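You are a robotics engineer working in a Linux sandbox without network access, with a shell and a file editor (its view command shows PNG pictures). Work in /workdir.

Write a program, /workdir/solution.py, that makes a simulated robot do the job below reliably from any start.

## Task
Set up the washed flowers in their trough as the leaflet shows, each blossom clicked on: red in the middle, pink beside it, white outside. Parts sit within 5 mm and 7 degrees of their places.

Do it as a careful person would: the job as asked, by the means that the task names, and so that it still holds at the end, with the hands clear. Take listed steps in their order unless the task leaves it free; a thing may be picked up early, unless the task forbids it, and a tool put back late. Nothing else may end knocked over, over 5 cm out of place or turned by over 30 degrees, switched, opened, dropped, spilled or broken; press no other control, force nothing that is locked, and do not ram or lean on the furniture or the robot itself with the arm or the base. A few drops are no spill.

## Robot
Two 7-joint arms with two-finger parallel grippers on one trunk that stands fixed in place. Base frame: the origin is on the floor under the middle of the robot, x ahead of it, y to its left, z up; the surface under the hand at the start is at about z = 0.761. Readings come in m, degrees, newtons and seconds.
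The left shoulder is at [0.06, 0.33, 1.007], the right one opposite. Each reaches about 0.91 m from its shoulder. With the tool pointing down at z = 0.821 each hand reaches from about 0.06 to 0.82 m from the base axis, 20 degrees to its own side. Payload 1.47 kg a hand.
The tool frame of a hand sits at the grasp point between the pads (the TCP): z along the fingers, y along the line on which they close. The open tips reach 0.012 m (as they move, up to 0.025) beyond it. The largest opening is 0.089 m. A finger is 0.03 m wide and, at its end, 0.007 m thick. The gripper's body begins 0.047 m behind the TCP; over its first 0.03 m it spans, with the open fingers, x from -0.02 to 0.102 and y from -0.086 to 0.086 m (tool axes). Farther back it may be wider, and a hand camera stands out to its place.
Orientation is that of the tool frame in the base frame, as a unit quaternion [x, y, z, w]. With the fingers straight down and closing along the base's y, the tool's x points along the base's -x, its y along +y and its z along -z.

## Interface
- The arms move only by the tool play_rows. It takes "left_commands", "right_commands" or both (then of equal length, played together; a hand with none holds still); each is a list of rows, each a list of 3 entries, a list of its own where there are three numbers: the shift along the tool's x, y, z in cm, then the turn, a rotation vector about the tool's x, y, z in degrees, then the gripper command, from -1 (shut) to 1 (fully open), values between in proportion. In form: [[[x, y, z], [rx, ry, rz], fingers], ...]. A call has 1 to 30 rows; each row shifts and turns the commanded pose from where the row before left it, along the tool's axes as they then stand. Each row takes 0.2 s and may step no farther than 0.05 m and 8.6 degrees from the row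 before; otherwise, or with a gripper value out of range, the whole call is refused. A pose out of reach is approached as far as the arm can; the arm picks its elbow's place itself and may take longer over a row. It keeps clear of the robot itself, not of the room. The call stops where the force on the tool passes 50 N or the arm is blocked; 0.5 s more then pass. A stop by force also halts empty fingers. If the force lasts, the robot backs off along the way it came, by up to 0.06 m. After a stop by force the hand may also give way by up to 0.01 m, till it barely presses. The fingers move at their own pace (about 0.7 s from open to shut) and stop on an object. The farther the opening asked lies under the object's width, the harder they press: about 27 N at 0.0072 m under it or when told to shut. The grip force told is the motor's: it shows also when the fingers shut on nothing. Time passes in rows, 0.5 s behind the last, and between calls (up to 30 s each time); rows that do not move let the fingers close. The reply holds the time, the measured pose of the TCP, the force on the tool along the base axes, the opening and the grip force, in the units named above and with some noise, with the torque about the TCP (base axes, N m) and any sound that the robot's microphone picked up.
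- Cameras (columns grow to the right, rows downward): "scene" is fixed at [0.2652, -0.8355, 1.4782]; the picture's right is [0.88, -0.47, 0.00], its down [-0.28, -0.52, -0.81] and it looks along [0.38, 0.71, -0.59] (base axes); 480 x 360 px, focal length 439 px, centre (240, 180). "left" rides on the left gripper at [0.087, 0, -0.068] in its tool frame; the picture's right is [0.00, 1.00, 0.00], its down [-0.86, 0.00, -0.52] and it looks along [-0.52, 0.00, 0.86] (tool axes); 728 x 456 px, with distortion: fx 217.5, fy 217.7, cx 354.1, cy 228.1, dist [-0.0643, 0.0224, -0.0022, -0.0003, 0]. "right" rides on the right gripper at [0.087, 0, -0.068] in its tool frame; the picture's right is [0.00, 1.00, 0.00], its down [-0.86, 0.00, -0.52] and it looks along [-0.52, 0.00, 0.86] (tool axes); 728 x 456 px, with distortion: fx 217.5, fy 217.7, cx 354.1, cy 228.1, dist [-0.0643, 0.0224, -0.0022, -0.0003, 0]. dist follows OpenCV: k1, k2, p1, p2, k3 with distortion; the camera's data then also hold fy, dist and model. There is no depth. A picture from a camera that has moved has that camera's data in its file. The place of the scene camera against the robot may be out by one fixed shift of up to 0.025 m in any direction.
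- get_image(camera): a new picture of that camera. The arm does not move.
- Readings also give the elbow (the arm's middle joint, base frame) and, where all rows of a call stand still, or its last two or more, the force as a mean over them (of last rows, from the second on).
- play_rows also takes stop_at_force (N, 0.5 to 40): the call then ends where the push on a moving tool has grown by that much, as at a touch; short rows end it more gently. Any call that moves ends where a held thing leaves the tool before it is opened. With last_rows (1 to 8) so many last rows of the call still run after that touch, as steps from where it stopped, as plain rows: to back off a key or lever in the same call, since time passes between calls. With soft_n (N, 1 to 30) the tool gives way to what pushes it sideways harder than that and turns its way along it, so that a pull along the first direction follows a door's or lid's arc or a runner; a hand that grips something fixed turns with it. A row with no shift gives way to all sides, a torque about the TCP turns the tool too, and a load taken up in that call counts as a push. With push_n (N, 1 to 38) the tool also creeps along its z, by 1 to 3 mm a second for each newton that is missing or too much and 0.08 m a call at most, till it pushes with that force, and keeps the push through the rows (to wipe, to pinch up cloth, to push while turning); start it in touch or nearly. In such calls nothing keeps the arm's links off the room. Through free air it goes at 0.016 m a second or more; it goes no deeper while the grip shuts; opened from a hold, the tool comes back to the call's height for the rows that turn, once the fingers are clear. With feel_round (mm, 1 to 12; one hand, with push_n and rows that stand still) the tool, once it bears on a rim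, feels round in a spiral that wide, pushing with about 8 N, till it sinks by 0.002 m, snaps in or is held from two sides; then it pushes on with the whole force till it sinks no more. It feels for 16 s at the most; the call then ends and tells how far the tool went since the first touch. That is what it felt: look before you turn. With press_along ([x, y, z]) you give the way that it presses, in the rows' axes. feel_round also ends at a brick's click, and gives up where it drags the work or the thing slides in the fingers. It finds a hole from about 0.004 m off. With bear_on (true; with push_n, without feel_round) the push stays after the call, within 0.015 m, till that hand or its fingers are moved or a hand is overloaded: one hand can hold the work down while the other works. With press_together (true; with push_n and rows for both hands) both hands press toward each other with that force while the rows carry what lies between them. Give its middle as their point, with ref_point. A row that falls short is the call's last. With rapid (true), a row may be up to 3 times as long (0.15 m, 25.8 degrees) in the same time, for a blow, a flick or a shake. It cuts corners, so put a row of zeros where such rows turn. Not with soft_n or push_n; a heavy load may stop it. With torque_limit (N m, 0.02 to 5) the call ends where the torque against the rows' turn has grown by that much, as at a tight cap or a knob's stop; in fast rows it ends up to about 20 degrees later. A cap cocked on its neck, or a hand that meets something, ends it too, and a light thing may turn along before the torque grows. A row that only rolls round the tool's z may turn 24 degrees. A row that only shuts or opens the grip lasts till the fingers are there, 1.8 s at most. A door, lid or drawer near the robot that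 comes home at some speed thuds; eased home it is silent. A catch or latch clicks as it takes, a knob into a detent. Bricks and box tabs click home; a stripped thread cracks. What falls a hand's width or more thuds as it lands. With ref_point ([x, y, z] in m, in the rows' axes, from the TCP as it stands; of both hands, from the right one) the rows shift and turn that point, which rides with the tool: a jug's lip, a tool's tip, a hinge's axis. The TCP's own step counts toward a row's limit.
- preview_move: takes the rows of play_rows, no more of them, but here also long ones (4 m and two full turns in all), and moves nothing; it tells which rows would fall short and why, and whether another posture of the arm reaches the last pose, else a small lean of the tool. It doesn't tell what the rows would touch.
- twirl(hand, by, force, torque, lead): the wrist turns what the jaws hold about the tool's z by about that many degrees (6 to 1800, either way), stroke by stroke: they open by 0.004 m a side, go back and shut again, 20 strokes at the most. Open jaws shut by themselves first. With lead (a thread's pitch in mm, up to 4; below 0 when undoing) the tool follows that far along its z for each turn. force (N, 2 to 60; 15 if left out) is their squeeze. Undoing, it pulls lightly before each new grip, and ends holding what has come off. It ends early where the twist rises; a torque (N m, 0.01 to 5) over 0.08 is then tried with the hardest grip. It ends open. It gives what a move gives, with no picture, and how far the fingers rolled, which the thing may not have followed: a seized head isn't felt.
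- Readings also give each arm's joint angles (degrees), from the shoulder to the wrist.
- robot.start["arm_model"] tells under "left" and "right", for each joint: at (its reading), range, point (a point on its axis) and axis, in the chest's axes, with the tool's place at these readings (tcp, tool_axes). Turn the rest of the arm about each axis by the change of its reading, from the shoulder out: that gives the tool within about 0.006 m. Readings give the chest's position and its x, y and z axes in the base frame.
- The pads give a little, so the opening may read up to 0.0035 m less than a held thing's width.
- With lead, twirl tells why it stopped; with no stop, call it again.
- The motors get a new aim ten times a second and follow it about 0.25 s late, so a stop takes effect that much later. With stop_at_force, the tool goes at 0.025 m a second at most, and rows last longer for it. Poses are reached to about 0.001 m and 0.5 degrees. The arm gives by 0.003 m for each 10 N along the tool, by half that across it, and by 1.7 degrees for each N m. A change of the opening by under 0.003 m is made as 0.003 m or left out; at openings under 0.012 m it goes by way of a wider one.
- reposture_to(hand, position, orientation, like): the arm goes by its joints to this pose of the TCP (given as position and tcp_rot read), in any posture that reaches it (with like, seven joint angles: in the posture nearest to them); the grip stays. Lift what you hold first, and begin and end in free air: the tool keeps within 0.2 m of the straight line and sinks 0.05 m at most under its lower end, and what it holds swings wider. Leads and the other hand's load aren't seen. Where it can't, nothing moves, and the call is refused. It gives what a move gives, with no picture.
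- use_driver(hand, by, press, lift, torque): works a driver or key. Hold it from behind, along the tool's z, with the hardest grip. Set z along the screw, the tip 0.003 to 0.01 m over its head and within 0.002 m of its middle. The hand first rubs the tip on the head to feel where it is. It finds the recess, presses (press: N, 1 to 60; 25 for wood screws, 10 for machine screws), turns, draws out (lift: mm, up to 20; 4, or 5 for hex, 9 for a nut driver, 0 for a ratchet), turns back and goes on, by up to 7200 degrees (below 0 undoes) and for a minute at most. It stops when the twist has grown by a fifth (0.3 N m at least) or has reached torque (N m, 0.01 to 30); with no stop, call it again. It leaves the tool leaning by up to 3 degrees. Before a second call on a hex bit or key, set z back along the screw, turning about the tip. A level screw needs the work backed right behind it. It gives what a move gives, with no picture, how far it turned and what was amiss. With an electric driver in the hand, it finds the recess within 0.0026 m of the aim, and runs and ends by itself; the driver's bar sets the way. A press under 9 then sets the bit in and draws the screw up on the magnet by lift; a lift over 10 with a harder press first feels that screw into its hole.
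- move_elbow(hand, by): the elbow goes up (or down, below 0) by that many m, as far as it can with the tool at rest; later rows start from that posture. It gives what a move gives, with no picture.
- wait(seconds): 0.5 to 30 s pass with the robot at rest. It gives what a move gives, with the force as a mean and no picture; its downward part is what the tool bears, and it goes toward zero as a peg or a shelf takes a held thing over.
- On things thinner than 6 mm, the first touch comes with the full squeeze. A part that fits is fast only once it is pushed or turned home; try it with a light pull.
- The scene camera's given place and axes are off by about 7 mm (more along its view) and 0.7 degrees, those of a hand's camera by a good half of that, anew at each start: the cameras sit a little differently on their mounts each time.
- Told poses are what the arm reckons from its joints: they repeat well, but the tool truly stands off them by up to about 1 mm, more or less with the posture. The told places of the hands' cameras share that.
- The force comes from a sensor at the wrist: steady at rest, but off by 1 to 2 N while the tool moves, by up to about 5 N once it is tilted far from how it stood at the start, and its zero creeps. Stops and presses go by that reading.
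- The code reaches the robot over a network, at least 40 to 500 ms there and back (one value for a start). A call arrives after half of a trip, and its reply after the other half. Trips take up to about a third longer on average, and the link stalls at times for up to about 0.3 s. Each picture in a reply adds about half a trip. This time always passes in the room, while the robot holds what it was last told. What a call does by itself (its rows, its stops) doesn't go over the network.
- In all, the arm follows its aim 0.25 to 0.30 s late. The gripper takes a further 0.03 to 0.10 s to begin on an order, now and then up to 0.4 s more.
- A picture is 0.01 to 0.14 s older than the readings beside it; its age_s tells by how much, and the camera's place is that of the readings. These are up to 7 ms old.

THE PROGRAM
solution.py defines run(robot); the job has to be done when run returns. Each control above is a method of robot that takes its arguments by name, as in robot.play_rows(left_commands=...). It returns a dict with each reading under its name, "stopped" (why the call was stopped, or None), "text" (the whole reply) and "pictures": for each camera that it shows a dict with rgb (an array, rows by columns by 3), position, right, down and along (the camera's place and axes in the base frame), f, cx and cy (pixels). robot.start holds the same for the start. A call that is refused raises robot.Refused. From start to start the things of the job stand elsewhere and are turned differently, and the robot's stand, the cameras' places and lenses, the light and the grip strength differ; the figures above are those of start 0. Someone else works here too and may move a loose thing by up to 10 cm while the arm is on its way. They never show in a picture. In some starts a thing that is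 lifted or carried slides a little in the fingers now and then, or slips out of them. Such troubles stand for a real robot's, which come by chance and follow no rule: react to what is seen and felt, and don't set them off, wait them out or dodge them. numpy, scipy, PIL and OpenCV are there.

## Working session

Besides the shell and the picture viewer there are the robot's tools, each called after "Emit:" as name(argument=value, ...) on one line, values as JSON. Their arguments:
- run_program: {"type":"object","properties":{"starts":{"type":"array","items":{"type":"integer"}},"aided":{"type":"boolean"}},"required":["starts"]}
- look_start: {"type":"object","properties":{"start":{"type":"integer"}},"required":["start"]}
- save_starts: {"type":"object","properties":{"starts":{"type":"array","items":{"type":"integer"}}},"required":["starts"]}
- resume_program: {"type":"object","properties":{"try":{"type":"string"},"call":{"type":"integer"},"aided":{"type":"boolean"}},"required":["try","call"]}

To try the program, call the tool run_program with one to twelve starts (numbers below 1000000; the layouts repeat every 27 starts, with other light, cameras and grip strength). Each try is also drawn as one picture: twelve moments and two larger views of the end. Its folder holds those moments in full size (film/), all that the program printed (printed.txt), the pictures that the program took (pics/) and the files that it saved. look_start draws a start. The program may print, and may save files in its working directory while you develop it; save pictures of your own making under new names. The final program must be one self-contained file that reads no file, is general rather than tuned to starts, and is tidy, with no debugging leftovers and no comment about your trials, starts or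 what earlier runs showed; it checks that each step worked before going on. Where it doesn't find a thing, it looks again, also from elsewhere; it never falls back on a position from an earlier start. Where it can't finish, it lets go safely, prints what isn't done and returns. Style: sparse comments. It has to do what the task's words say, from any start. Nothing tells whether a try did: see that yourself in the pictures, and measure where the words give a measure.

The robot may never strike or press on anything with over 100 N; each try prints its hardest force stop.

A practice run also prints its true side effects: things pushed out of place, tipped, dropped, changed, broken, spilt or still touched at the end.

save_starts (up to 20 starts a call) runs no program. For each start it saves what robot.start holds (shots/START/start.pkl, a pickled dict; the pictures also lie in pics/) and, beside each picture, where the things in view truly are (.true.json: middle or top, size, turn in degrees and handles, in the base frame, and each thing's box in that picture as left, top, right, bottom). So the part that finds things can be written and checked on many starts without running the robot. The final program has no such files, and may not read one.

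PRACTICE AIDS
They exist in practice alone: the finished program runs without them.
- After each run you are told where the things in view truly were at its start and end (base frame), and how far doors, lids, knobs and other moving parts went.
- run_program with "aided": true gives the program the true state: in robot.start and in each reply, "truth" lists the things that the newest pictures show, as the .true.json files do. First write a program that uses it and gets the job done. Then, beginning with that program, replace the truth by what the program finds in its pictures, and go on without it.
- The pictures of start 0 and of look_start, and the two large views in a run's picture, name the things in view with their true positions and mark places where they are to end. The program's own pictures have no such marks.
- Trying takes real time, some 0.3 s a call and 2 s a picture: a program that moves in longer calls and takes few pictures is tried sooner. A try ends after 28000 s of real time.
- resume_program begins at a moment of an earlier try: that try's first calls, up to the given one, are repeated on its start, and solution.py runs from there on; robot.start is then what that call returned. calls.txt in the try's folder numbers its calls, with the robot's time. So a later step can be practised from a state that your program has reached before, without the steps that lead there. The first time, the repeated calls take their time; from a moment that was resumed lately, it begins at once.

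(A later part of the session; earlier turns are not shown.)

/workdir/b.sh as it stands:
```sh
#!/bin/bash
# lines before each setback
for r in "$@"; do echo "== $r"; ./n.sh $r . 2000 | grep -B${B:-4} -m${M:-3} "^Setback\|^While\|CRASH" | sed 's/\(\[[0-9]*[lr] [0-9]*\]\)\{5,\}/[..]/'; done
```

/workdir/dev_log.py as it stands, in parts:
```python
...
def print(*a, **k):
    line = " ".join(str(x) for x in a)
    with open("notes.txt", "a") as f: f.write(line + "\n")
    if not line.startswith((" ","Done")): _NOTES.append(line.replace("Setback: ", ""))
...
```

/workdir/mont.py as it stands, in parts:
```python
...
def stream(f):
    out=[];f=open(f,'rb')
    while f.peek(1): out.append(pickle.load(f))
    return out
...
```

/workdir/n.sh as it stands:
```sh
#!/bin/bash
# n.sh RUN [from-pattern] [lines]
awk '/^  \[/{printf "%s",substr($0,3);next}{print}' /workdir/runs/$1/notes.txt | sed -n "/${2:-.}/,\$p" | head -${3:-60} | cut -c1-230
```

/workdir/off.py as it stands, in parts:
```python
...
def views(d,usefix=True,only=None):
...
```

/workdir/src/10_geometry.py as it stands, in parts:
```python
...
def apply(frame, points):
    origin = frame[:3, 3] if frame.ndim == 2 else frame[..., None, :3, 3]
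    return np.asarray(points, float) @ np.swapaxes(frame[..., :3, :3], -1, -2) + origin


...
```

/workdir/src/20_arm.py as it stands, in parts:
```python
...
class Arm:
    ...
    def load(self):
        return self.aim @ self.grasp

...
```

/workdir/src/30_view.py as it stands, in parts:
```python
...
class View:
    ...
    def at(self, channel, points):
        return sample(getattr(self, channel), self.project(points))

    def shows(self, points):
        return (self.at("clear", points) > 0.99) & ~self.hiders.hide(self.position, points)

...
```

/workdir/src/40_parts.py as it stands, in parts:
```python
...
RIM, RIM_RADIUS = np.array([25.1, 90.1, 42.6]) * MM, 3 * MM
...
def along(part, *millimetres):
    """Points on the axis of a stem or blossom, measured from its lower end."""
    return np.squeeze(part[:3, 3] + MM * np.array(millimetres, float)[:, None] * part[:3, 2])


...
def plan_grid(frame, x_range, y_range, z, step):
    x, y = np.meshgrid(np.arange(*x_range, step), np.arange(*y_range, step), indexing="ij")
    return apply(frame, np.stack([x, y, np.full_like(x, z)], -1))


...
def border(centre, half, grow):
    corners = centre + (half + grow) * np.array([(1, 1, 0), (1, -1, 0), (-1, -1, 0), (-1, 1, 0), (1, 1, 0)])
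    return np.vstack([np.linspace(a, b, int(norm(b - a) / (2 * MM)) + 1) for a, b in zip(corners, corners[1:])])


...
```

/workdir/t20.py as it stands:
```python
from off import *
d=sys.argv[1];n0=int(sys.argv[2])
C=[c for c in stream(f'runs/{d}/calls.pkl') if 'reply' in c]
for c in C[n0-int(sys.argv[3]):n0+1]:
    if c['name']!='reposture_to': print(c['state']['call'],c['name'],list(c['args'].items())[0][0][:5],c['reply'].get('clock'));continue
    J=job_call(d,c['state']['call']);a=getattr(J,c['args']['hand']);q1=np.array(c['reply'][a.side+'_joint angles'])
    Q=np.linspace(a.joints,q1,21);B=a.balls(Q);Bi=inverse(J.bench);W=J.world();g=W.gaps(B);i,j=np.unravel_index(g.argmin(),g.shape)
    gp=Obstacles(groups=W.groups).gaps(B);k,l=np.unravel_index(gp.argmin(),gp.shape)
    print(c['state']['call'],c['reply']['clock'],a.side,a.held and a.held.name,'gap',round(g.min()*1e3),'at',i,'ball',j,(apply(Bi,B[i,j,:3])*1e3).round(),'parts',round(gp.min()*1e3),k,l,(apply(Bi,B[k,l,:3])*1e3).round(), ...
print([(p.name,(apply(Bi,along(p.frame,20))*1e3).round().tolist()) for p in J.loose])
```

```bash
cd /workdir && ./n.sh 015_start132 "Done: outer left white" 34; python mont.py 015_start132 92 93 94 110
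```

```text
Done: outer left white blossom.
Setback: the white blossom cannot be gripped.
[114l 856][115l 860][116l 862][117l 864][118l 865][119l 871][120l 873][121r 885][122r 887][123r 891][124r 893][125r 899][126r 901][127r 903][128r 906]  stock w11
Setback: the white blossom cannot be gripped.
[129l 917][130l 920][131l 922][132l 924][133l 927][134l 934][135l 936][136r 946][137r 950][138r 953][139r 958][140r 960][141r 964][142r 967]  stock w15
  choose white blossom [-113.4 -321.1 22.9 -132.0 -340.4 26.0] right  [2.7 1.2 0.4] call 514
[143r 975][144r 978]  fit118 socket [1.6 -0.4 3.0 -1.2 1.5 0.0] 0.28 143,144x
[145r 983]  fit119 socket [-2.7 10.2 2.8 -2.8 -1.3 -0.0] 0.43 143,144x,145
[146r 988]  fit120 socket [-0.6 9.9 5.5 -0.6 -6.2 -0.0] 0.36 143,144x,145,146x
[147r 994]Setback: the fingers did not get hold of the white blossom.
[148l 1011][149l 1015][150l 1018][151l 1021][152l 1024][153l 1030][154l 1033][155r 1044][156r 1047][157r 1050][158r 1055][159r 1057][160r 1060][161r 1063]  stock w17
  choose white blossom [-112.4 -320.4 21.5 -126.9 -341.0 31.3] right  [1.2 0.8 0.4] call 566
[162r 1071][163r 1074]  fit135 socket [1.8 0.9 -5.7 0.4 2.6 0.0] 0.70 162,163
[164r 1080]Setback: the fingers did not get hold of the white blossom.
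[165l 1097][166l 1101][167l 1105][168l 1107][169l 1108][170l 1114][171l 1118][172r 1130][173r 1134][174r 1137][175r 1139][176r 1144][177r 1146][178r 1149][179r 1151]  stock w6
Setback: the white blossom cannot be gripped.
[180l 1163][181l 1166][182l 1168][183l 1170][184l 1172][185l 1178][186l 1181][187r 1192][188r 1194][189r 1198][190r 1201][191r 1206][192r 1208][193r 1211][194r 1214]  stock w8
Setback: the white blossom cannot be gripped.
[195l 1226][196l 1230][197l 1232][198l 1235][199l 1238][200l 1245][201l 1247][202r 1257][203r 1261][204r 1263][205r 1268][206r 1270][207r 1274][208r 1278]  stock w6
Setback: the white blossom cannot be gripped.
Not done: outer right white blossom.
```

View /workdir/v/a.png

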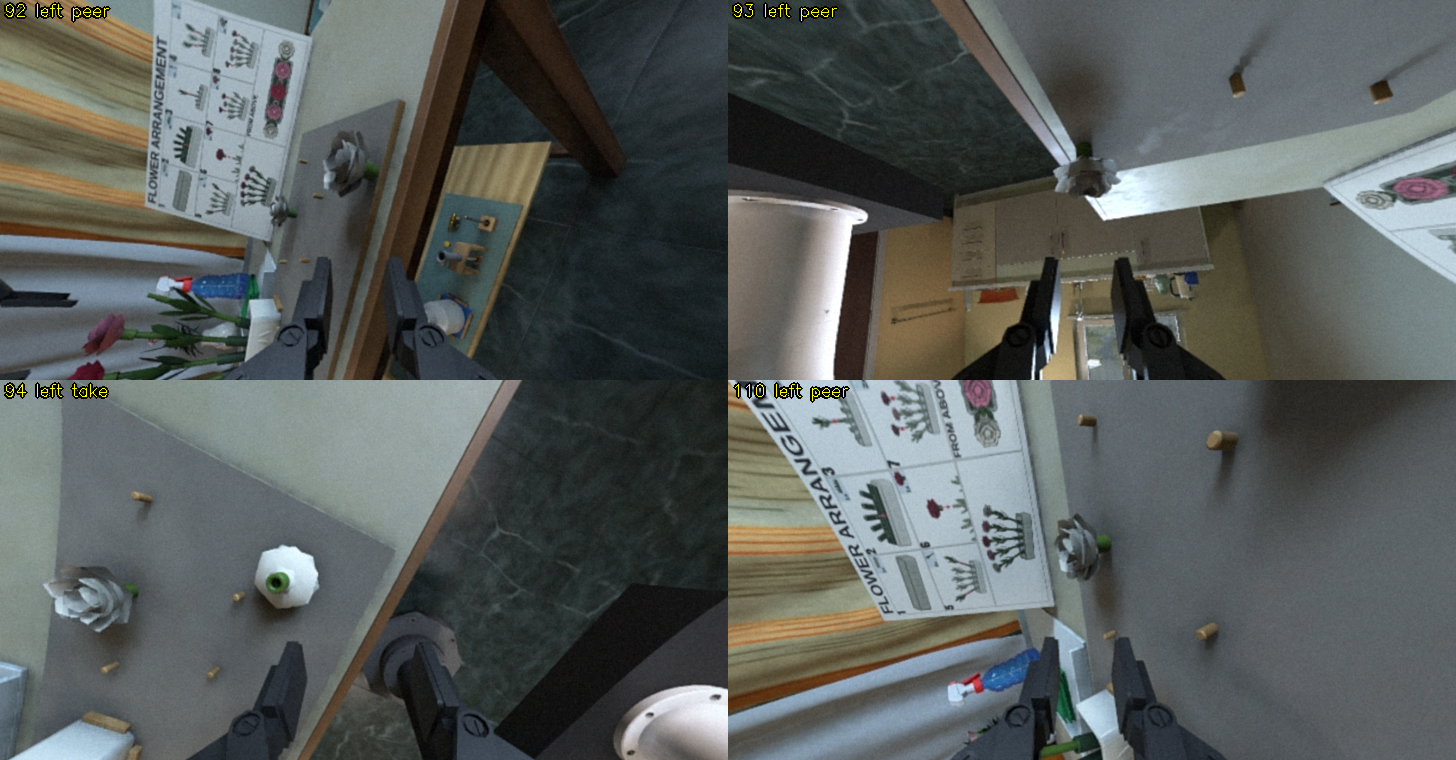

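```bash
cd /workdir && python - <<'E'
from off import *
print(stream('runs/015_start132/log2.pkl')[94]['extra']['call'])
E
python t20.py 015_start132 $(python -c "
from off import *
print(stream('runs/015_start132/log2.pkl')[94]['extra']['call']-1)") 4; B=5 M=9 ./b.sh 015_start128 015_start119; cat src/40_parts.py | sed -n '/^# -.*blossom/,$p'
```

```text
371
366 play_rows left_ 700.5
367 702.8 right None gap 28 at 0 ball 4 [-28. -50. 244.] parts 28 0 4 [-28. -50. 244.] end [ -81. -332.  348.] 
368 705.1 right None gap 200 at 0 ball 0 [-113. -336.  325.] parts 200 0 0 [-113. -336.  325.] end [-236. -441.  274.] 
369 707.6 left None gap 29 at 15 ball 10 [-170. -290.   65.] parts 29 15 10 [-170. -290.   65.] end [-186. -307.   89.] 
370 get_image camer None
[('white blossom', [-179.0, -322.0, 20.0]), ('white blossom', [6.0, -249.0, 23.0])]
== 015_start128
  stop l 313.2 touch  0.008
  choose stem [-135.0 -10.0 14.6 -134.7 149.8 22.6] left  [2.3 0.8 0.5] call 154
[47l 323][48l 328]  fit39 stem [7.0 3.5 14.5 -1.3 0.8 -0.0] 0.32 47,48x
[49l 330]  fit40 stem [6.6 3.1 14.5 -1.5 1.1 -0.0] 0.24 47,48x,49x
[50l 335]  fit41 stem [7.3 2.8 14.3 -1.0 0.8 -0.0] 0.31 47,48x,49x,50
Setback: the stem is not where it was seen.
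--
[83l 550][84r 550]  fit71 planted [0.7 0.9 -2.0 -0.3 -0.1 -0.0] 0.73 83,84
Done: outer left stem.
  choose stem [4.7 162.5 3.5 -154.2 163.8 22.2] right  [3.7 1.9 0.2] call 277
[85r 559][86r 570]  fit72 stem [0.0 0.0 0.0 0.0 0.0 0.0] 0.00 85x,86x
[87r 573]  fit73 stem [0.0 0.0 0.0 0.0 0.0 0.0] 0.00 85x,86x,87x
Setback: the stem is not where it was seen.
== 015_start119
  stop l 260.1 touch  0.008
  lower 2.4
[41l 264][42r 264]  fit51 planted [0.3 0.4 -1.4 -0.6 -0.5 -0.0] 0.61 41x,42
[43l 272]  fit52 planted [0.2 0.3 -1.4 -0.9 -0.3 -0.0] 0.51 41x,42,43x
[44l 274]  fit53 planted [-0.4 -0.2 -1.5 -0.6 -0.8 -0.0] 0.44 41x,42,43x,44x
Setback: the stem does not stand in its tube.
--
  took right stem 0.008 tilt 90 tip [3.0 0.0 55.0] call 205
  choose stem [-135.0 -109.9 9.8 -135.0 49.9 18.2] right ASIDE [1.4 0.3 0.3] call 209
[67r 493][68r 498]  fit85 stem [-0.9 -3.8 -0.5 -2.1 -2.4 0.0] 0.63 67,68
[69r 503]  fit86 stem [0.6 -0.3 1.1 0.5 0.5 0.0] 0.89 69
  took right stem 0.008 tilt 90 tip [3.0 0.0 55.0] call 220
Setback: the stem could not be picked up.
--
  took right stem 0.0077 tilt 90 tip [6.0 0.0 55.0] call 296
  choose stem [-135.0 -49.9 9.8 -135.0 109.9 18.2] right ASIDE [1.6 0.4 0.3] call 300
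[92r 735][93r 740]  fit115 stem [0.8 5.2 0.8 0.8 3.2 0.0] 0.71 92,93
[94r 745]  fit116 stem [-0.4 -0.3 -1.8 -0.0 -0.0 -0.0] 0.65 94
  took right stem 0.008 tilt 90 tip [3.0 0.0 55.0] call 311
Setback: the stem could not be picked up.
--
  fit200 pin [-1.1 1.3 -0.2 -0.0 -0.0 -0.0] 0.59 168,169,170
[171l 1394]  fit201 socket [1.4 3.2 0.9 1.9 -0.7 -0.0] 0.53 168x,169,170x,171
  fit202 pin [-1.1 1.3 -0.4 -0.0 -0.0 -0.0] 0.73 168,169,170,171
[172l 1403]  fit203 socket [1.2 3.0 1.0 2.4 -1.6 -0.0] 0.45 168x,169,170x,171,172x
  fit204 pin [-1.0 1.3 -0.4 -0.0 -0.0 -0.0] 0.72 168,169,170,171,172
Setback: the pink blossom and its seat were not seen clearly.
--
  fit227 pin [1.2 2.4 -0.1 -0.0 0.0 -0.0] 0.59 191,192,193
[194l 1547]  fit228 socket [6.4 -0.5 0.4 -1.5 0.2 -0.0] 0.53 191x,192,193x,194
  fit229 pin [1.1 2.5 0.2 -0.0 0.0 -0.0] 0.68 191,192,193,194
[195l 1558]  fit230 socket [1.7 1.6 1.6 -4.5 -0.7 -0.0] 0.48 191x,192,193x,194,195
  fit231 pin [1.1 2.5 0.3 -0.0 0.0 -0.0] 0.62 191,192,193,194,195x
Setback: the pink blossom and its seat were not seen clearly.
--
  fit266 pin [-0.9 -1.2 0.7 0.0 -0.0 -0.0] 0.73 226,227,228
[229l 1863]  fit267 socket [1.1 4.0 0.5 -0.5 -1.1 -0.0] 0.52 226x,227,228,229x
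  fit268 pin [-0.8 -1.2 0.7 0.0 -0.0 -0.0] 0.63 226,227,228,229x
[230l 1866]  fit269 socket [1.1 4.0 0.5 -0.6 -1.1 -0.0] 0.41 226x,227,228,229x,230x
  fit270 pin [-0.8 -1.2 0.7 0.0 -0.0 -0.0] 0.58 226,227,228,229x,230x
Setback: the white blossom and its seat were not seen clearly.
```

```bash
cd /workdir && cat src/30_view.py
```

```text
# ---------------------------------------------------------------- pictures

FIXED_POINT = 4096


def compact(image):
    return np.round(image * FIXED_POINT).astype(np.int16)


def sample(image, pixels):
    pixels = np.asarray(pixels, np.float32)
    flat = pixels.reshape(-1, 2)
    padded = np.vstack([flat, np.zeros((-len(flat) % 512, 2), np.float32)]).reshape(-1, 512, 2)
    values = cv2.remap(image, padded, None, cv2.INTER_LINEAR, borderMode=cv2.BORDER_REPLICATE)
    values = values.reshape(-1, *image.shape[2:])[:len(flat)].reshape(pixels.shape[:-1] + image.shape[2:])
    return values / np.float32(FIXED_POINT if image.dtype == np.int16 else 1)


def blurred(image, sigma):
    return cv2.GaussianBlur(np.asarray(image, np.float32), (0, 0), sigma)


def ramp(values, low, high):
    return np.clip((values - low) / (high - low), 0, 1)


class View:
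    """One picture of a hand camera."""

    def __init__(self, picture, arm):
        self.arm, self.opening = arm, arm.width
        self.rgb = np.ascontiguousarray(picture["rgb"], np.uint8)
        axes = np.column_stack([picture["right"], picture["down"], picture["along"]])
        self.told = pose(Rotation.from_matrix(axes).as_matrix(), picture["position"])
        self.mount = inverse(arm.frame) @ self.told
        self.hiders = Obstacles()
        self.focal = np.array([picture["f"], picture.get("fy", picture["f"])])
        self.centre = np.array([picture["cx"], picture["cy"]]) - 0.5
        self.distortion = np.array(picture.get("dist", np.zeros(5)), float)

    @property
    def frame(self):
        return self.told @ self.arm.lens_fix

    @property
    def tool(self):
        return self.told @ inverse(self.arm.mount)

    @property
    def position(self):
        return self.frame[:3, 3]

    def project(self, points):
        local = apply(inverse(self.frame), points)
        x, y = np.moveaxis(np.clip(local[..., :2] / np.maximum(local[..., 2:], 1e-6), -3, 3), -1, 0)
        k1, k2, p1, p2, k3 = self.distortion
        r = x * x + y * y
        gain = 1 + r * (k1 + r * (k2 + r * k3))
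        bent = np.stack([x * gain + 2 * p1 * x * y + p2 * (r + 2 * x * x),
                         y * gain + 2 * p2 * x * y + p1 * (r + 2 * y * y)], -1)
        return np.where(r[..., None] < 4.5, bent * self.focal + self.centre, -1e3)

    def bearings(self, pixels):
        flat = (np.asarray(pixels, float).reshape(-1, 1, 2) - self.centre) / self.focal
        flat = cv2.undistortPoints(flat, np.eye(3), self.distortion)[:, 0]
        return unit(np.column_stack([flat, np.ones(len(flat))]))

    def rays(self, pixels):
        return self.bearings(pixels) @ self.frame[:3, :3].T

    def at(self, channel, points):
        return sample(getattr(self, channel), self.project(points))

    def shows(self, points):
        return (self.at("clear", points) > 0.99) & ~self.hiders.hide(self.position, points)

    def forget_colours(self):
        for name, member in vars(View).items():
            if isinstance(member, cached_property):
                vars(self).pop(name, None)

    def contrast(self, kind, pixels, normals):
        """How strongly a light, dark, black or green thing ends at the pixels."""
        inside, outside = pixels - normals, pixels + normals
        if kind == "green":
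            change = norm(sample(self.tones, inside) - sample(self.tones, outside), axis=-1)
            return change / 2 * sample(self.stem_like, inside - unit(normals))
        change = sample(self.light, inside) - sample(self.light, outside)
        return change * {"light": 1, "dark": -1, "black": -0.25}[kind]

    @cached_property
    def clear(self):
        """One where the picture is not taken up by the camera's own hand."""
        mask = np.pad(compact(np.ones(np.subtract(self.rgb.shape[:2], 4))), 2)
        self.blot(mask, moved_balls(self.tool, grown(finger_balls(self.opening), MM)))
        mask[max(0, round(self.project(apply(self.tool, (0.023, 0, -0.045)))[1])):] = 0
        return mask

    def room(self, farthest):
        """For each pixel, how far the camera sees before a known thing or its own hand."""
        height, width = self.clear.shape
        pixels = np.stack(np.meshgrid(np.arange(1.5, width, 4), np.arange(1.5, height, 4)), -1)
        ranges = self.hiders.ranges(self.position, self.rays(pixels)).reshape(pixels.shape[:2])
        return cv2.resize(compact(np.minimum(ranges, farthest)), (width, height)) * (self.clear > 0)

    def blot(self, image, balls):
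        for ball, pixel in zip(balls, self.project(balls[:, :3])):
            size = self.focal[0] * ball[3] / max(apply(inverse(self.frame), ball[:3])[2], 0.01)
            cv2.circle(image, (round(pixel[0]), round(pixel[1])), round(size), 0, -1)

    @cached_property
    def light(self):
        return compact(np.log(blurred(self.rgb.mean(2), 0.6) + 25))

    @cached_property
    def tones(self):
        return compact(np.log(blurred(self.rgb, 0.6) / self.arm.tint + 8))

    def mix(self, red, green, blue):
        return cv2.transform(self.tones.astype(np.float32), np.array([[red, green, blue]]) / FIXED_POINT)

    @property
    def green(self):
        return self.mix(-0.5, 1, -0.5)

    @property
    def warm(self):
        return self.mix(1, 0, -1)

    @cached_property
    def stem_like(self):
        """High on stems and blossom sockets, low on the bluer holder."""
        lime = np.minimum(np.minimum(self.mix(0, 1, -1), 1.6 * self.green), self.mix(-5, 5, 0) + 0.3)
        return compact(ramp(lime, 0.22, 0.42) * ramp(self.warm, -0.15, 0.05))

    @cached_property
    def petal_like(self):
        """High on rosy colours, and on grey that is broken up by folds."""
        folds, green = blurred(np.abs(blurred(self.light, 0.7) - blurred(self.light, 3)), 2.5) / FIXED_POINT, self.green
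        grey = ramp(-green, -0.1, -0.05) * ramp(-np.abs(self.warm), -0.4, -0.25)
        return compact(np.maximum(ramp(-green, 0.1, 0.2), 0.9 * grey * ramp(folds, 0.01, 0.028)))

    @cached_property
    def holder_like(self):
        """High on a dull green, low on the brighter cloth and the yellower stems."""
        green, warm = blurred(self.green, 1), blurred(self.warm, 1)
        return compact(ramp(green, 0.05, 0.13) * ramp(-green, -0.5, -0.38) * ramp(-warm, -0.18, -0.03))


def edge(a, b, outward, count):
    """Points of a straight edge, each with its tangent and its outward direction."""
    points = np.linspace(a, b, count)
    return np.stack(np.broadcast_arrays(points, unit(points[-1] - points[0]), unit(outward)), 1)


def moved_edges(frame, edges):
    return edges @ frame[:3, :3].T + np.outer([1, 0, 0], frame[:3, 3])


class Tracing:
    """The edges of a thing at a guessed frame, as one view would show them."""

    def __init__(self, view, frame, edges, kind):
        self.view, self.frame, self.kind = view, frame, kind
        self.points = apply(inverse(frame), edges[:, 0])
        pixels = view.project(edges[:, 0])
        normals = unit(view.project(edges[:, 0] + MM * edges[:, 1]) - pixels)[:, ::-1] * [1, -1]
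        outward = view.project(edges[:, 0] + MM * edges[:, 2]) - pixels
        self.normals = normals * np.sign((outward * normals).sum(1))[:, None]

    def pixels(self, steps):
        return self.view.project(apply(nudged(self.frame, steps), self.points))

    def match(self, steps, width):
        return np.tanh(self.view.contrast(self.kind, self.pixels(steps), width * self.normals).clip(0) / 0.15).sum(-1)

    def find(self, step, reach):
        """Looks across each edge for its true place; returns how far each find is trusted."""
        offsets = np.arange(-reach - 0.5, reach + 0.51, 0.5)
        pixels, normals = self.pixels(step), self.normals[:, None]
        fall = self.view.contrast(self.kind, pixels[:, None] + offsets[:, None] * normals, normals)
        peaks = (fall[:, 1:-1] >= fall[:, :-2]) & (fall[:, 1:-1] >= fall[:, 2:])
        best = 1 + (peaks * fall[:, 1:-1] * (1 - 0.5 * (offsets[1:-1] / reach) ** 2)).argmax(1)
        before, peak, after = (fall[np.arange(len(best)), best + i] for i in (-1, 0, 1))
        fine = np.clip((after - before) / np.maximum(2 * (2 * peak - before - after), 1e-9), -1, 1)
        self.found = pixels + (offsets[best] + fine / 2)[:, None] * self.normals
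        return ((peak > 0.04) & (peak >= before) & (peak >= after)) * np.minimum(1, peak / 0.15)

    def misses(self, steps):
        return ((self.pixels(steps) - self.found) * self.normals).sum(-1)


def fit_tracings(tracings, spread, reaches=(3, 2, 1.5)):
    """The step, of about `spread` at most, that fits the tracings best, and the share of each that fits."""
    spread, random = np.maximum(spread, 1e-3), np.random.default_rng(0)
    count, steps = sum(len(t.points) for t in tracings), np.zeros((12, 6))
    for scale, width in ((1, 2.5), (0.5, 2.5), (0.25, 2), (0.12, 1.5), (0.06, 1.2)):
        steps = np.vstack([steps, np.repeat(steps, 45, 0) + scale * spread * random.normal(size=(540, 6))])
        scores = sum(t.match(steps, width) for t in tracings) / count - 0.006 * ((steps / spread) ** 2).sum(1)
        steps = steps[np.argsort(-scores)[:12]]
    step, prior = steps[0], np.diag(spread ** -2)
    for reach in reaches:
        trusts = [t.find(step, reach) for t in tracings]
        miss = np.hstack([t.misses(step) for t in tracings])
        slope = (np.hstack([t.misses(step + 0.01 * np.eye(6)) for t in tracings]) - miss).T / 0.01
        trust, change = np.hstack(trusts) * (np.abs(slope).max(1) < 100), np.zeros(6)
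        for scale in (1, 0.6, 0.4, 0.4):
            weighted = slope.T * trust / (1 + ((miss + slope @ change) / max(1, scale * reach)) ** 2) ** 2
            change = -np.linalg.solve(weighted @ slope + prior, weighted @ miss + prior @ step)
        step = step + change
    return step, [(np.abs(t.misses(step)) < 1.2) & (trust > 0) for t, trust in zip(tracings, trusts)]


class Fit:
    """A thing's pose refined against its outline in several views.

    `support` is the share of the outline that fits, and `views` are those that bear it out."""

    def __init__(self, guess, outline, views, kind, spread, pivot=0.0, hiders=Obstacles()):
        centre, tracings = raised(guess, pivot), []
        for view in views:
            edges = outline(guess, view)
            if len(edges):
                edges = edges[view.shows(edges[:, 0]) & ~hiders.hide(view.position, edges[:, 0])]
            if len(edges) >= 6:
                tracings.append(Tracing(view, centre, edges, kind))
        step, seen = fit_tracings(tracings, spread) if tracings else (np.zeros(6), [])
        self.frame = raised(nudged(centre, step), -pivot)
        self.support = np.hstack(seen + [False]).mean()
        self.views = [t.view for t, fits in zip(tracings, seen) if fits.mean() > 0.4 and fits.sum() >= 6]


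def pinned_down(*fits, apart=30):
    """Whether two views from sides that many degrees apart bear out all the fits."""
    frame = fits[0].frame
    sights = [unit(across(view.position - frame[:3, 3], frame[:3, 2]))
              for view in fits[0].views if all(view in fit.views for fit in fits)]
    return any(apart < angle(a, b) < 180 - apart for a, b in combinations(sights, 2))
```

```bash
cd /workdir && cat src/40_parts.py
```

```text
# ---------------------------------------------------------------- shapes of the parts
# The bench frame lies on the board under the trough's middle: x away from the robot, y along the trough.

RIM, RIM_RADIUS = np.array([25.1, 90.1, 42.6]) * MM, 3 * MM
RACKS = [(np.array([15, 265, 15]) * MM, np.array([14, 79, 15]) * MM),
         (np.array([-60, 265, 15]) * MM, np.array([14, 46.5, 15]) * MM)]
PEGS = np.array([(5, -170, 5), (5, -250, 5), (5, -330, 5), (-85, -210, 5), (-85, -290, 5)]) * MM
PLATE, PLATE_FOOT = np.array([20.7, 86.1, 11.1]) * MM, 2.3 * MM
MOUTHS = np.array([(0, 0, 74.7), (0, 34.4, 65.4), (0, -34.4, 65.4), (0, 68.4, 54.4), (0, -68.4, 54.4)]) * MM
TUBE_LEANS = np.array([0, 10.9, -10.9, 21, -21])
TUBE_AXES = np.array([turn(X, -lean) @ Z for lean in TUBE_LEANS])
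TUBE_RADIUS, BORE_RADIUS, BORE_DEPTH = 7.75 * MM, 4.2 * MM, 39.5 * MM
STEM_LENGTH, STEM_RADIUS, PIN_LENGTH, PIN_RADIUS = 160 * MM, 4 * MM, 10 * MM, 2.8 * MM
SOCKET_RADIUS, HEAD_HEIGHT, LYING_TILT = 6.2 * MM, 27 * MM, 53


def ring(centre, axis, radius, count, outward=1):
    frame = axis_pose(centre, axis)
    angles = np.linspace(0, 2 * np.pi, count, endpoint=False)
    radial = np.column_stack([np.cos(angles), np.sin(angles), 0 * angles])
    return moved_edges(frame, np.stack([radius * radial, np.cross(Z, radial), outward * radial], 1))


def rod_sides(a, b, radius, view, count):
    side = unit(np.cross(b - a, a - view.position))
    return np.vstack([edge(a + s * radius * side, b + s * radius * side, s * side, count) for s in (-1, 1)])


def rod_end(end, outward, radius, view, arc=35, count=5):
    """The part of a rod's end that stands out against what lies behind it."""
    sight = unit(end - view.position)
    front = unit(across(sight, outward)) * (-1 if sight @ outward > 0 else 1)
    angles = np.radians(np.linspace(-arc, arc, count))[:, None]
    radial = np.cos(angles) * front + np.sin(angles) * np.cross(outward, front)
    return np.stack([end + radius * radial, np.cross(outward, radial), np.tile(outward, (count, 1))], 1)


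def sides_of(corner):
    """The sides of a level rectangle about the z axis, short of its corners: their ends and outward direction."""
    for out, run in ((X, Y), (-X, Y), (Y, X), (-Y, X)):
        middle, half = corner * (out + Z), run * (corner - 6 * MM)
        yield middle - half, middle + half, out


def along(part, *millimetres):
    """Points on the axis of a stem or blossom, measured from its lower end."""
    return np.squeeze(part[:3, 3] + MM * np.array(millimetres, float)[:, None] * part[:3, 2])


STEM_BALLS = np.vstack([balls_along(3 * MM * Z, 157 * MM * Z, 4.5 * MM, 28),
                        MM * np.array([(0, 0, 82, 8), (0, 0, 93, 12), (0, 0, 106, 16), (0, 0, 118, 18),
                                       (0, 0, 128, 16)])])
TUBE_BALLS = np.vstack([balls_along(m - 5 * MM * a, m - m[2] / a[2] * a * 0.8, 8 * MM, 7) for m, a in zip(MOUTHS, TUBE_AXES)])
HOLDER_BALLS = np.vstack([TUBE_BALLS] + [balls_along((x, -0.082, 0.0062), (x, 0.082, 0.0062), 6 * MM, 21)
                                         for x in (-0.0165, -0.0055, 0.0055, 0.0165)])
BLOSSOM_BALLS = np.vstack([MM * np.array([(0, 0, 6, 7), (0, 0, 25, 14)]),
                           np.column_stack([ring(27 * MM * Z, Z, 14 * MM, 10)[:, 0], np.full(10, 10 * MM)])])


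def trough_outline(bench, view):
    edges = np.vstack([rod_sides(*apply(bench, [a, b]), RIM_RADIUS, view, 19 if out[0] else 9) for a, b, out in sides_of(RIM)])
    return edges[edges[:, 2, 2] > 0]


def holder_outline(holder, view):
    eye, plate, tubes, bores = apply(inverse(holder), view.position), [], [], []
    for a, b, out in sides_of(PLATE):
        down = (PLATE_FOOT - PLATE[2]) * Z
        near, above = (eye - a) @ out > 0, eye[2] > a[2]
        low = near == above
        plate.append(edge(a + low * down, b + low * down, (-Z if low else Z) if near else out, 12))
    for mouth, axis in zip(apply(holder, MOUTHS), TUBE_AXES @ holder[:3, :3].T):
        tubes += [rod_sides(mouth - 30 * MM * axis, mouth - 2 * MM * axis, TUBE_RADIUS, view, 7),
                  rod_end(mouth, axis, TUBE_RADIUS, view)]
        if unit(view.position - mouth) @ axis > 0.4:
            bores.append(ring(mouth, axis, BORE_RADIUS, 10))
    plate, tubes = moved_edges(holder, np.vstack(plate)), np.vstack(tubes)
    hidden = Obstacles(groups=[moved_balls(holder, TUBE_BALLS)]).hide(view.position, plate[:, 0])
    beside = tubes[:, 0] + 3.5 * MM * unit(across(tubes[:, 2], unit(tubes[:, 0] - view.position)))
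    free = Obstacles(groups=[moved_balls(holder, HOLDER_BALLS)]).ranges(view.position, unit(beside - view.position)) > 2
    return np.vstack([plate[~hidden], tubes[free], *bores])


def foot_outline(stem, view, top=64):
    return np.vstack([rod_sides(*along(stem, 2, top), STEM_RADIUS, view, 14),
                      rod_end(stem[:3, 3], -stem[:3, 2], STEM_RADIUS, view)])


def pin_outline(stem, view):
    return np.vstack([rod_sides(*along(stem, 141, 148), STEM_RADIUS, view, 4),
                      rod_sides(*along(stem, 152, 158), PIN_RADIUS, view, 5),
                      rod_end(along(stem, 160), stem[:3, 2], PIN_RADIUS, view)])


def stem_outline(stem, view):
    return np.vstack([foot_outline(stem, view), pin_outline(stem, view)])


def planted_outline(stem, view):
    return np.vstack([rod_sides(*along(stem, 45, 68), STEM_RADIUS, view, 9), pin_outline(stem, view)])


def socket_outline(blossom, view):
    edges = np.vstack([rod_sides(*along(blossom, 1, 10.5), SOCKET_RADIUS, view, 7),
                       rod_end(blossom[:3, 3], -blossom[:3, 2], SOCKET_RADIUS, view, 60, 9)])
    points = apply(inverse(blossom), edges[:, 0])
    sights = apply(inverse(blossom), view.position) - points
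    at_petals = points + sights * ((24 * MM - points[:, 2]) / np.maximum(sights[:, 2], 1e-6))[:, None]
    return edges[norm(at_petals[:, :2], axis=1) > 24 * MM]


# ---------------------------------------------------------------- finding the parts

def plan_grid(frame, x_range, y_range, z, step):
    x, y = np.meshgrid(np.arange(*x_range, step), np.arange(*y_range, step), indexing="ij")
    return apply(frame, np.stack([x, y, np.full_like(x, z)], -1))


def best_placing(layers, yaws, step):
    """Slides weighted point patterns over maps; gives the best score, its cell and its yaw."""
    best = (-np.inf, None, None)
    for yaw in yaws:
        score = 0
        for image, points, weight in layers:
            cells = np.round(points @ turn(Z, yaw).T / step).astype(int)[:, :2]
            size = np.abs(cells).max(0)
            kernel = np.zeros(2 * size + 1, np.float32)
            np.add.at(kernel, tuple((cells + size).T), weight / len(cells))
            score = score + cv2.filter2D(image.astype(np.float32), -1, kernel, borderType=cv2.BORDER_REPLICATE)
        if score.max() > best[0]:
            best = (score.max(), np.unravel_index(score.argmax(), score.shape), yaw)
    return best


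def border(centre, half, grow):
    corners = centre + (half + grow) * np.array([(1, 1, 0), (1, -1, 0), (-1, -1, 0), (-1, 1, 0), (1, 1, 0)])
    return np.vstack([np.linspace(a, b, int(norm(b - a) / (2 * MM)) + 1) for a, b in zip(corners, corners[1:])])


def find_bench(view, surface):
    """A rough bench frame, from the trough's bright rim and the two wooden racks."""
    step = 2.5 * MM
    grid = plan_grid(np.eye(4), (0.3, 0.95), (-0.45, 0.7), surface + 0.048, step)
    light, warm = view.at("light", grid), view.at("warm", grid - 0.016 * Z)
    wood = ramp(warm - np.median(warm), 0.1, 0.45)
    layers = [(light, border(0, RIM, 0), 1), (light, border(0, RIM, 10 * MM), -1)]
    for centre, half in RACKS:
        layers += [(wood, border(centre, half, -7 * MM), 1), (wood, border(centre, half, 15 * MM), -1)]
    score, cell, yaw = best_placing(layers, np.arange(-30, 31, 2), step)
    return flat_pose(*grid[cell][:2], surface + 0.008, yaw) if score > 0.8 else None


def nearest(views, frame):
    """The half of the views that were taken closest to the frame."""
    return sorted(views, key=lambda view: norm(view.position - frame[:3, 3]))[:(len(views) + 1) // 2]


def sighted(view, room, channel, points):
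    """A channel's values at the points, and whether the view has room to see them."""
    pixels = view.project(points)
    return sample(getattr(view, channel), pixels), sample(room, pixels) > norm(points - view.position, axis=-1) - 4 * MM


def stem_scores(middles, axes, rooms):
    """How well stems at these places would explain the pictures."""
    core, bare, leafy, ends = np.linspace(3, 157, 20), [5, 20, 35, 50, 65, 155], [100, 110, 120], [-4, -9, 164, 169]
    sides = np.repeat([0, 1, -1, 1, -1, 0], [20, 6, 6, 3, 3, 4]) * 7.5 * MM
    heights = np.concatenate([core, bare, bare, leafy, leafy, ends]) * MM - STEM_LENGTH / 2
    weights = np.repeat([1 / 20, -0.4 / 12, 0.15 / 6, -0.3 / 4], [20, 12, 6, 4])
    total, count = 0, 1e-3
    for view, room in rooms.items():
        side = unit(np.cross(axes, middles - view.position))
        points = middles[:, None] + heights[:, None] * axes[:, None] + sides[:, None] * side[:, None]
        value, seen = sighted(view, room, "stem_like", points)
        seen = seen * np.where(weights > 0, 0.7 + value / 2, 1.2 - value / 2)
        total, count = total + seen * value, count + seen
    return (total / np.maximum(count, 2)) @ weights


def polish(score, places, axes, rounds, shift, lean, tries=24):
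    """Random search that improves several guesses of a place and an axis at once."""
    random, count = np.random.default_rng(0), len(places)
    for scale in np.geomspace(1, 0.15, rounds):
        noise = scale * random.normal(size=(count, tries, 7)) * (np.arange(tries) > 0)[:, None]
        new_places = places[:, None] + shift * (noise[..., :3] + 2 * noise[..., 6:] * axes[:, None])
        new_axes = unit(axes[:, None] + lean * noise[..., 3:6])
        scores = score(new_places.reshape(-1, 3), new_axes.reshape(-1, 3)).reshape(count, tries)
        best = np.arange(count), scores.argmax(1)
        places, axes = new_places[best], new_axes[best]
    return places, axes, scores[best]


def cloud_of(channel, rooms, floor, heights):
    """The points over a floor grid at which most views find the channel high."""
    cloud = []
    for z in heights:
        points, hits, count = floor.reshape(-1, 3) + z * Z, 0, 0
        for view, room in rooms.items():
            value, seen = sighted(view, room, channel, points)
            hits, count = hits + seen * value, count + seen
        cloud.append(points[(hits > 1.4) & (hits > 0.62 * count)])
    return np.vstack(cloud)


def holder_scores(frames, rooms):
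    """How well holders at these frames would explain the pictures."""
    tubes = np.vstack([MOUTHS - back * MM * TUBE_AXES for back in (5, 22)])
    solid = np.vstack([tubes, border(7 * MM * Z, PLATE, -4 * MM)[::12]])
    empty = np.vstack([tubes + 0.018 * X, tubes - 0.018 * X, MOUTHS + 0.012 * TUBE_AXES, border(0, PLATE, 8 * MM)[::12]])
    points, total, count = apply(frames, np.vstack([solid, empty])), 0, 0
    for view, room in rooms.items():
        value, seen = sighted(view, room, "holder_like", points)
        total, count = total + seen * value, count + seen
    likeness = total / np.maximum(count, 2)
    return likeness[:, :len(solid)].mean(1) - 0.7 * likeness[:, len(solid):].mean(1)


def holder_guess(rooms, body, random):
    """The holder's rough frame in a cloud of its points, however it stands or lies."""
    length = np.linalg.eigh(np.cov(body.T))[1][:, 2]
    upright = axis_pose(body.mean(0), length, np.cross(length, Z)) @ pose(turn(X, 90))
    frames = np.array([upright @ pose(turn(Y, roll)) for roll in range(0, 360, 30)])
    for scale in np.geomspace(8, 1, 16):
        trials = nudged(frames[:, None], scale * random.normal(size=(len(frames), 50, 6)) * (np.arange(50) > 0)[:, None])
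        scores = holder_scores(trials.reshape(-1, 4, 4) @ pose(position=-0.025 * Z), rooms).reshape(-1, 50)
        frames = trials[np.arange(len(frames)), scores.argmax(1)][np.argsort(-scores.max(1))[:int(1 + scale)]]
    return raised(frames[0], -0.025)


def find_holder(rooms, cloud):
    """Tries the densest parts of the cloud in turn; None if none of them is the holder."""
    random = np.random.default_rng(0)
    cloud = random.permutation(cloud)[:2000]
    for _ in range(12):
        close = cdist(cloud, cloud) < 0.09
        if close.sum(1).max(initial=0) < 30:
            break
        body = close[close.sum(1).argmax()]
        guess = holder_guess(rooms, cloud[body], random)
        fit = Fit(guess, holder_outline, nearest(rooms, guess), "dark", [4] * 6, 0.025)
        if fit.support > 0.45:
            return fit.frame
        cloud = cloud[~body]
    return None


def off_axis(points, part, low, high):
    """The distance of points from a stretch of a part's axis, given in millimetres."""
    local = apply(inverse(part), points)
    return norm(local - np.clip(local[..., 2:], low * MM, high * MM) * Z, axis=-1)


def same_stem(a, b):
    return (off_axis(along(a, *range(0, 161, 8)), b, 0, 160) < 9 * MM).mean() > 0.45


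def stem_guesses(rooms, cloud, random):
    """Stems that would run through the cloud, each with its score."""
    def score(middles, axes):
        return stem_scores(middles, axes, rooms)

    a, b = cloud[random.integers(len(cloud), size=(2, 40000))]
    fitting = np.flatnonzero(np.abs(norm(b - a, axis=1) - 0.1) < 0.06)[:2500]
    if len(fitting) < 10:
        return []
    a, b = a[fitting], b[fitting]
    axes = unit(b - a)
    middles = (a + b) / 2 + axes * ((STEM_LENGTH - norm(b - a, axis=1)) * random.uniform(-0.5, 0.5, len(a)))[:, None]
    scores, picks = score(middles, axes), []
    for _ in range(6):
        best = scores.argmax()
        picks.append(best)
        scores[(norm(middles - middles[best], axis=1) < 0.015) & (np.abs(axes @ axes[best]) > 0.97)] = -1
    middles, axes, scores = polish(score, np.vstack([middles[picks]] * 2), np.vstack([axes[picks], -axes[picks]]),
                                   16, 3 * MM, 0.05)
    return [(scores[i], axis_pose(middles[i] - STEM_LENGTH / 2 * axes[i], axes[i])) for i in np.argsort(-scores)]


def find_stems(rooms, cloud, most):
    """Finds the surest stem and blots it out of the rooms, then the next surest."""
    random, stems = np.random.default_rng(0), []
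    for _ in range(most + 3):
        guesses = stem_guesses(rooms, cloud, random) if len(stems) < most and len(cloud) > 15 else []
        guesses = [guess for score, guess in guesses[:4] if score > 0.6]
        if not guesses:
            break
        for guess in guesses:
            fit = Fit(guess, stem_outline, nearest(rooms, raised(guess, 0.08)), "green", [2, 2, 8, 2, 2, 0], STEM_LENGTH / 2)
            if fit.support > 0.45 and not any(same_stem(fit.frame, other) for other in stems):
                stems.append(fit.frame)
                for view, room in rooms.items():
                    view.blot(room, moved_balls(fit.frame, STEM_BALLS))
                break
        cloud = cloud[off_axis(cloud, fit.frame, 0, 160) > 8 * MM]
    return stems


def blossom_scores(heads, axes, rooms):
    """How well blossoms at these places would explain the pictures."""
    first = unit(np.cross(axes, [0.6, 0.79, 0.1]))
    angles = np.linspace(0, 4 * np.pi, 12, endpoint=False)[:, None]
    radii, weights = np.repeat([13 * MM, 33 * MM], 6)[:, None], np.repeat([1 / 6, -0.3 / 6], 6)
    petals = heads[:, None] + radii * (np.cos(angles) * first[:, None] + np.sin(angles) * np.cross(axes, first)[:, None])
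    petal, petal_count, socket, socket_count = 0, 0, 0, 0
    for view, room in rooms.items():
        value, seen = sighted(view, room, "petal_like", petals)
        petal, petal_count = petal + seen * value, petal_count + seen
        feet = heads - (HEAD_HEIGHT - 3 * MM) * axes
        sights = unit(view.position - feet)
        value, seen = sighted(view, room, "stem_like", feet + 4 * MM * unit(across(sights, axes)))
        seen = seen * ramp(-(sights * axes).sum(1), -0.74, -0.62)
        socket, socket_count = socket + seen * value, socket_count + seen
    return (petal / np.maximum(petal_count, 2)) @ weights + socket / np.maximum(socket_count, 2)


def blossom_near(spot, rooms, scatter):
    """The likeliest blossom with its head near the spot, and its score."""
    def score(heads, axes):
        return blossom_scores(heads, axes, rooms) + 0.1 * ramp(axes[:, 2], 0.95, 1)

    rests = [Z] * 8 + [-Z] * 2 + [turn(Z, heading) @ turn(Y, LYING_TILT) @ Z for heading in range(0, 360, 20)]
    axes = np.repeat(rests, 40, 0)
    heads = spot + np.random.default_rng(0).normal(size=axes.shape) * scatter
    best = np.argsort(-score(heads, axes))[:5]
    heads, axes, scores = polish(score, heads[best], axes[best], 8, 2 * MM, 0.1)
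    best = scores.argmax()
    axis = Z if axes[best, 2] > 0.96 else axes[best]
    return scores[best], axis_pose(heads[best] - HEAD_HEIGHT * axes[best], axis)


def find_blossoms(rooms, floor, world):
    """Places over the floor grid that look like blossoms, each with its score."""
    grid, hits, count = floor + 0.022 * Z, 0, 0
    for view, room in rooms.items():
        value, seen = sighted(view, room, "petal_like", grid)
        hits, count = hits + seen * value, count + seen
    likeness = blurred(hits / np.maximum(count, 2.5), 2)
    peaks = (likeness == ndimage.maximum_filter(likeness, 7)) & (likeness > 0.5)
    spots = grid[peaks][np.argsort(-likeness[peaks])]
    spots = spots[world.gaps(np.insert(spots, 3, 10 * MM, axis=1)) > 0]
    return [blossom_near(spot, rooms, 6 * MM) for spot in spots[:16]]


def petal_spots(blossom, *radii):
    return apply(blossom, np.vstack([ring(HEAD_HEIGHT * Z, Z, radius * MM, 12)[:, 0] for radius in radii]))


def petal_colour(blossom, views):
    spots = petal_spots(blossom, 5, 12)
    colours = np.vstack([view.at("rgb", spots)[view.shows(spots)] / view.arm.tint for view in views]) + 2
    redness = np.median(np.log(colours[:, 0] / colours[:, 1])) if len(colours) else 0.0
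    return "red" if redness > 0.9 else "pink" if redness > 0.27 else "white"
```

```bash
cd /workdir && cat fv.py | head -30; python fv.py 015_start119 53 203,204 230,231 269,270
```

```text
from off import *
# fv.py RUN fit[,fit] fit[,fit] ...
d=sys.argv[1];F=pickle.load(open(f'runs/{d}/fits.pkl','rb'));G=[[F[int(i)] for i in a.split(',')] for a in sys.argv[2:]]
V=views(d,only={i for g in G for f in g for i in f['views']});ims=[]
O=dict(socket=(socket_outline,8,.04),pin=(pin_outline,160,.04),foot=(partial(foot_outline,top=45),10,.06),holder=(holder_outline,40,.11),stem=(stem_outline,80,.11),planted=(planted_outline,100,.08),trough=(trough_outline,40,.12))
for g in G:
    for i in g[0]['views']:
        v=V[i];o,h,r=O[g[0]['name']];c=along(g[0]['frame'],h);w=int(min(440,2*r*230/max(.05,apply(inverse(v.frame),c)[2])))
        im,dr=around(v,c,w,w,300/w)
        for f,col in zip(g,[(0,0,255),(255,255,0)]):
            e=O[f['name']][0](f['frame'],v)
            if len(e): dr(e[:,0],col)
        ims.append(lab(im,f"{i}{v.arm.side[0]} "+''.join('o' if i in f['good'] else 'x' for f in g)))
grid(ims,min(5,len(ims)))
```

View /workdir/v/a.png

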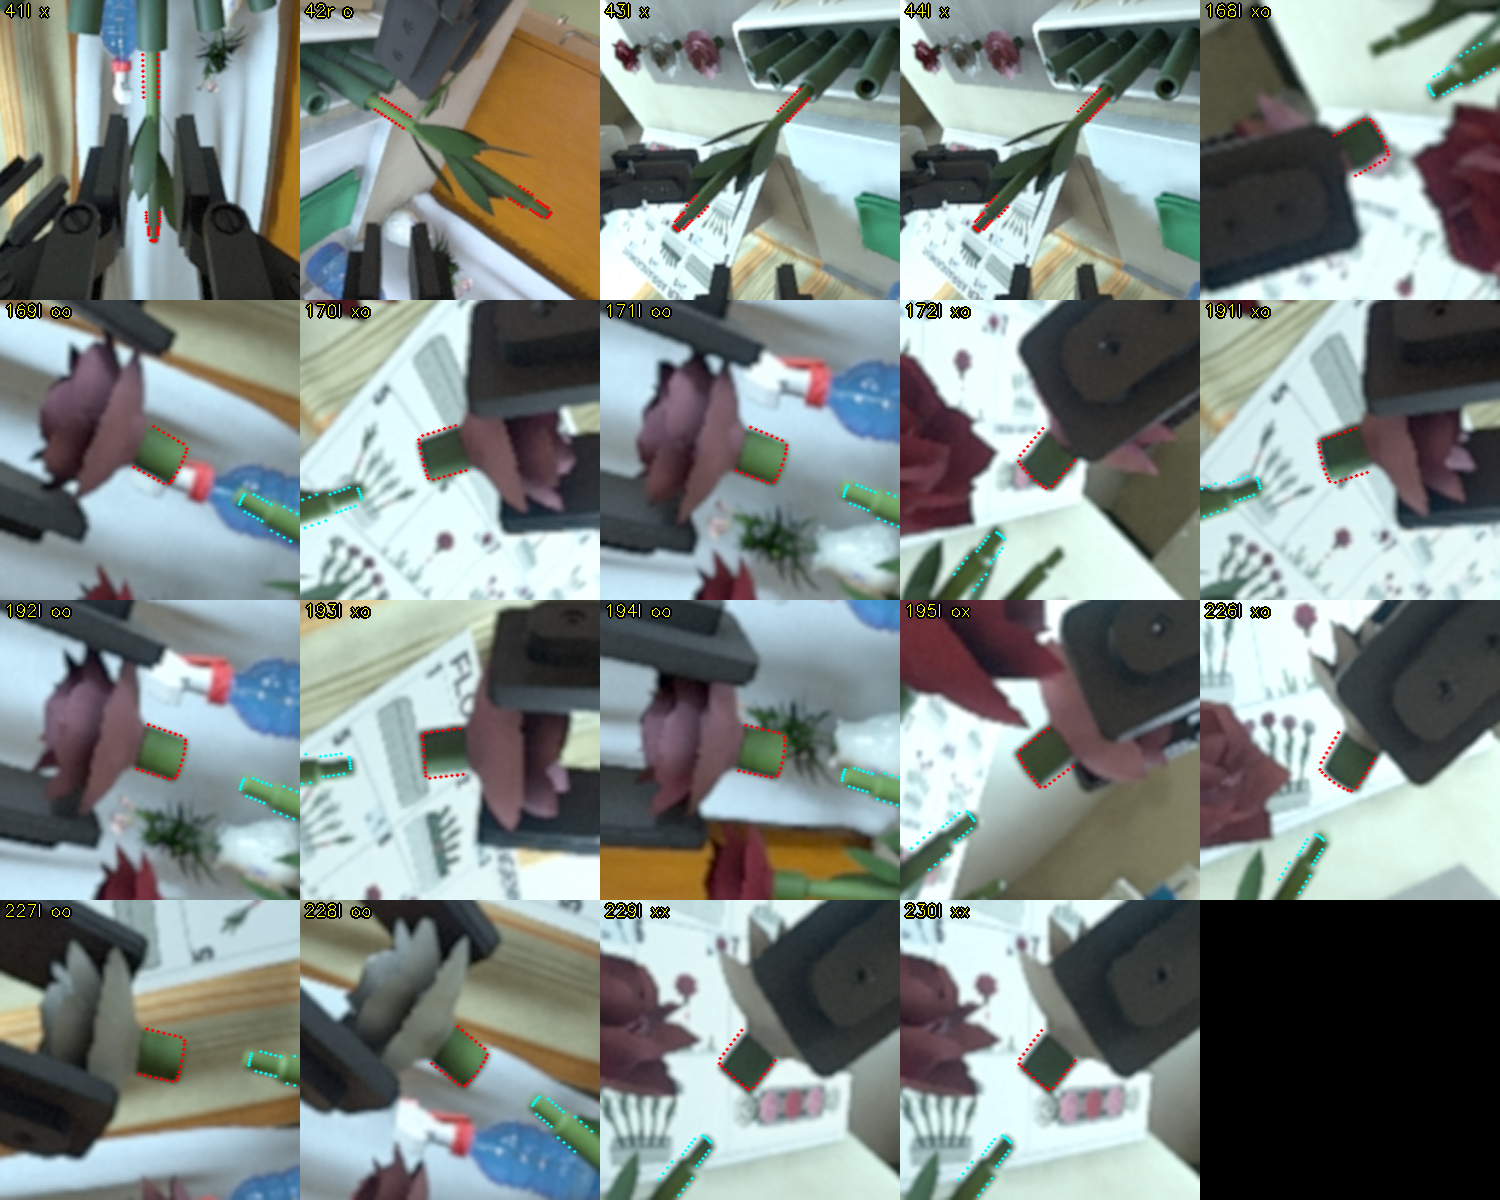

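```bash
cd /workdir && sed -n '/^def balance/,$p' src/35_calib.py; python - <<'E'
from off import *
d='015_start119';V=views(d,only={168,170,191,193,226,229,169,192,43});F=pickle.load(open(f'runs/{d}/fits.pkl','rb'))
print(V[1].arm.tint,V[12].arm.tint)
for i,f in((168,203),(169,203),(170,203),(193,230),(226,269),(229,269)):
    P=along(F[f]['frame'],3,5,7);v=V[i];print(i,v.at('rgb',P).mean(0),v.at('stem_like',P),v.at('green',P).mean(),v.at('warm',P).mean())
B=V[170].extra['bench']
for v in V[1:19:2]:
    P=apply(B,border(RIM*Z,RIM*[1,1,0],0));Q=plan_grid(B,(-.18,.06),(-.37,.37),0,.01).reshape(-1,3)
    print(v.arm.side,np.median(v.at('rgb',P),0),np.median(v.at('rgb',Q)[v.shows(Q)],0))
E
```

```text
def balance(arm, views, bench):
    """Takes the grey board as the camera's neutral colour."""
    spots = apply(bench, [(x, y, 0) for x in np.linspace(-0.17, 0.05, 15) for y in np.linspace(-0.36, 0.36, 45)])
    colours = np.vstack([view.at("rgb", spots)[view.at("clear", spots) > 0.99] for view in views]) + 1
    arm.tint = np.median(colours / colours.mean(1, keepdims=True), 0).astype(np.float32)
    for view in views:
        view.forget_colours()


[0.97 1.05 0.97] [0.97 1.01 1.01]
168 [23.67 34.67 23.67] [0.01 0.09 0.1 ] 0.23922317 -0.0024611156
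169 [49.67 83.   43.33] [1. 1. 1.] 0.4480888 0.11590799
170 [29.67 41.33 28.33] [0.06 0.15 0.12] 0.23284285 0.022856712
193 [25.67 39.   24.67] [0.37 0.38 0.33] 0.28614092 0.02877458
226 [33.   47.33 32.67] [0.   0.1  0.17] 0.23978178 -0.0036878586
229 [24.67 36.33 27.67] [0. 0. 0.] 0.19996278 -0.08913072
left [219. 251. 253.] [ 96. 106.  92.]
left [215. 247. 250.] [ 95. 104.  91.]
left [197. 227. 230.] [79. 88. 80.]
left [131.  148.  141.5] [86. 92. 79.]
left [217. 244. 246.] [ 94. 104.  96.]
right [189. 209. 221.] [89. 93. 84.]
right [166. 180. 190.] [90. 93. 95.]
right [176. 193. 202.] [81. 85. 84.]
right [149. 158. 165.] [89. 88. 87.]
```

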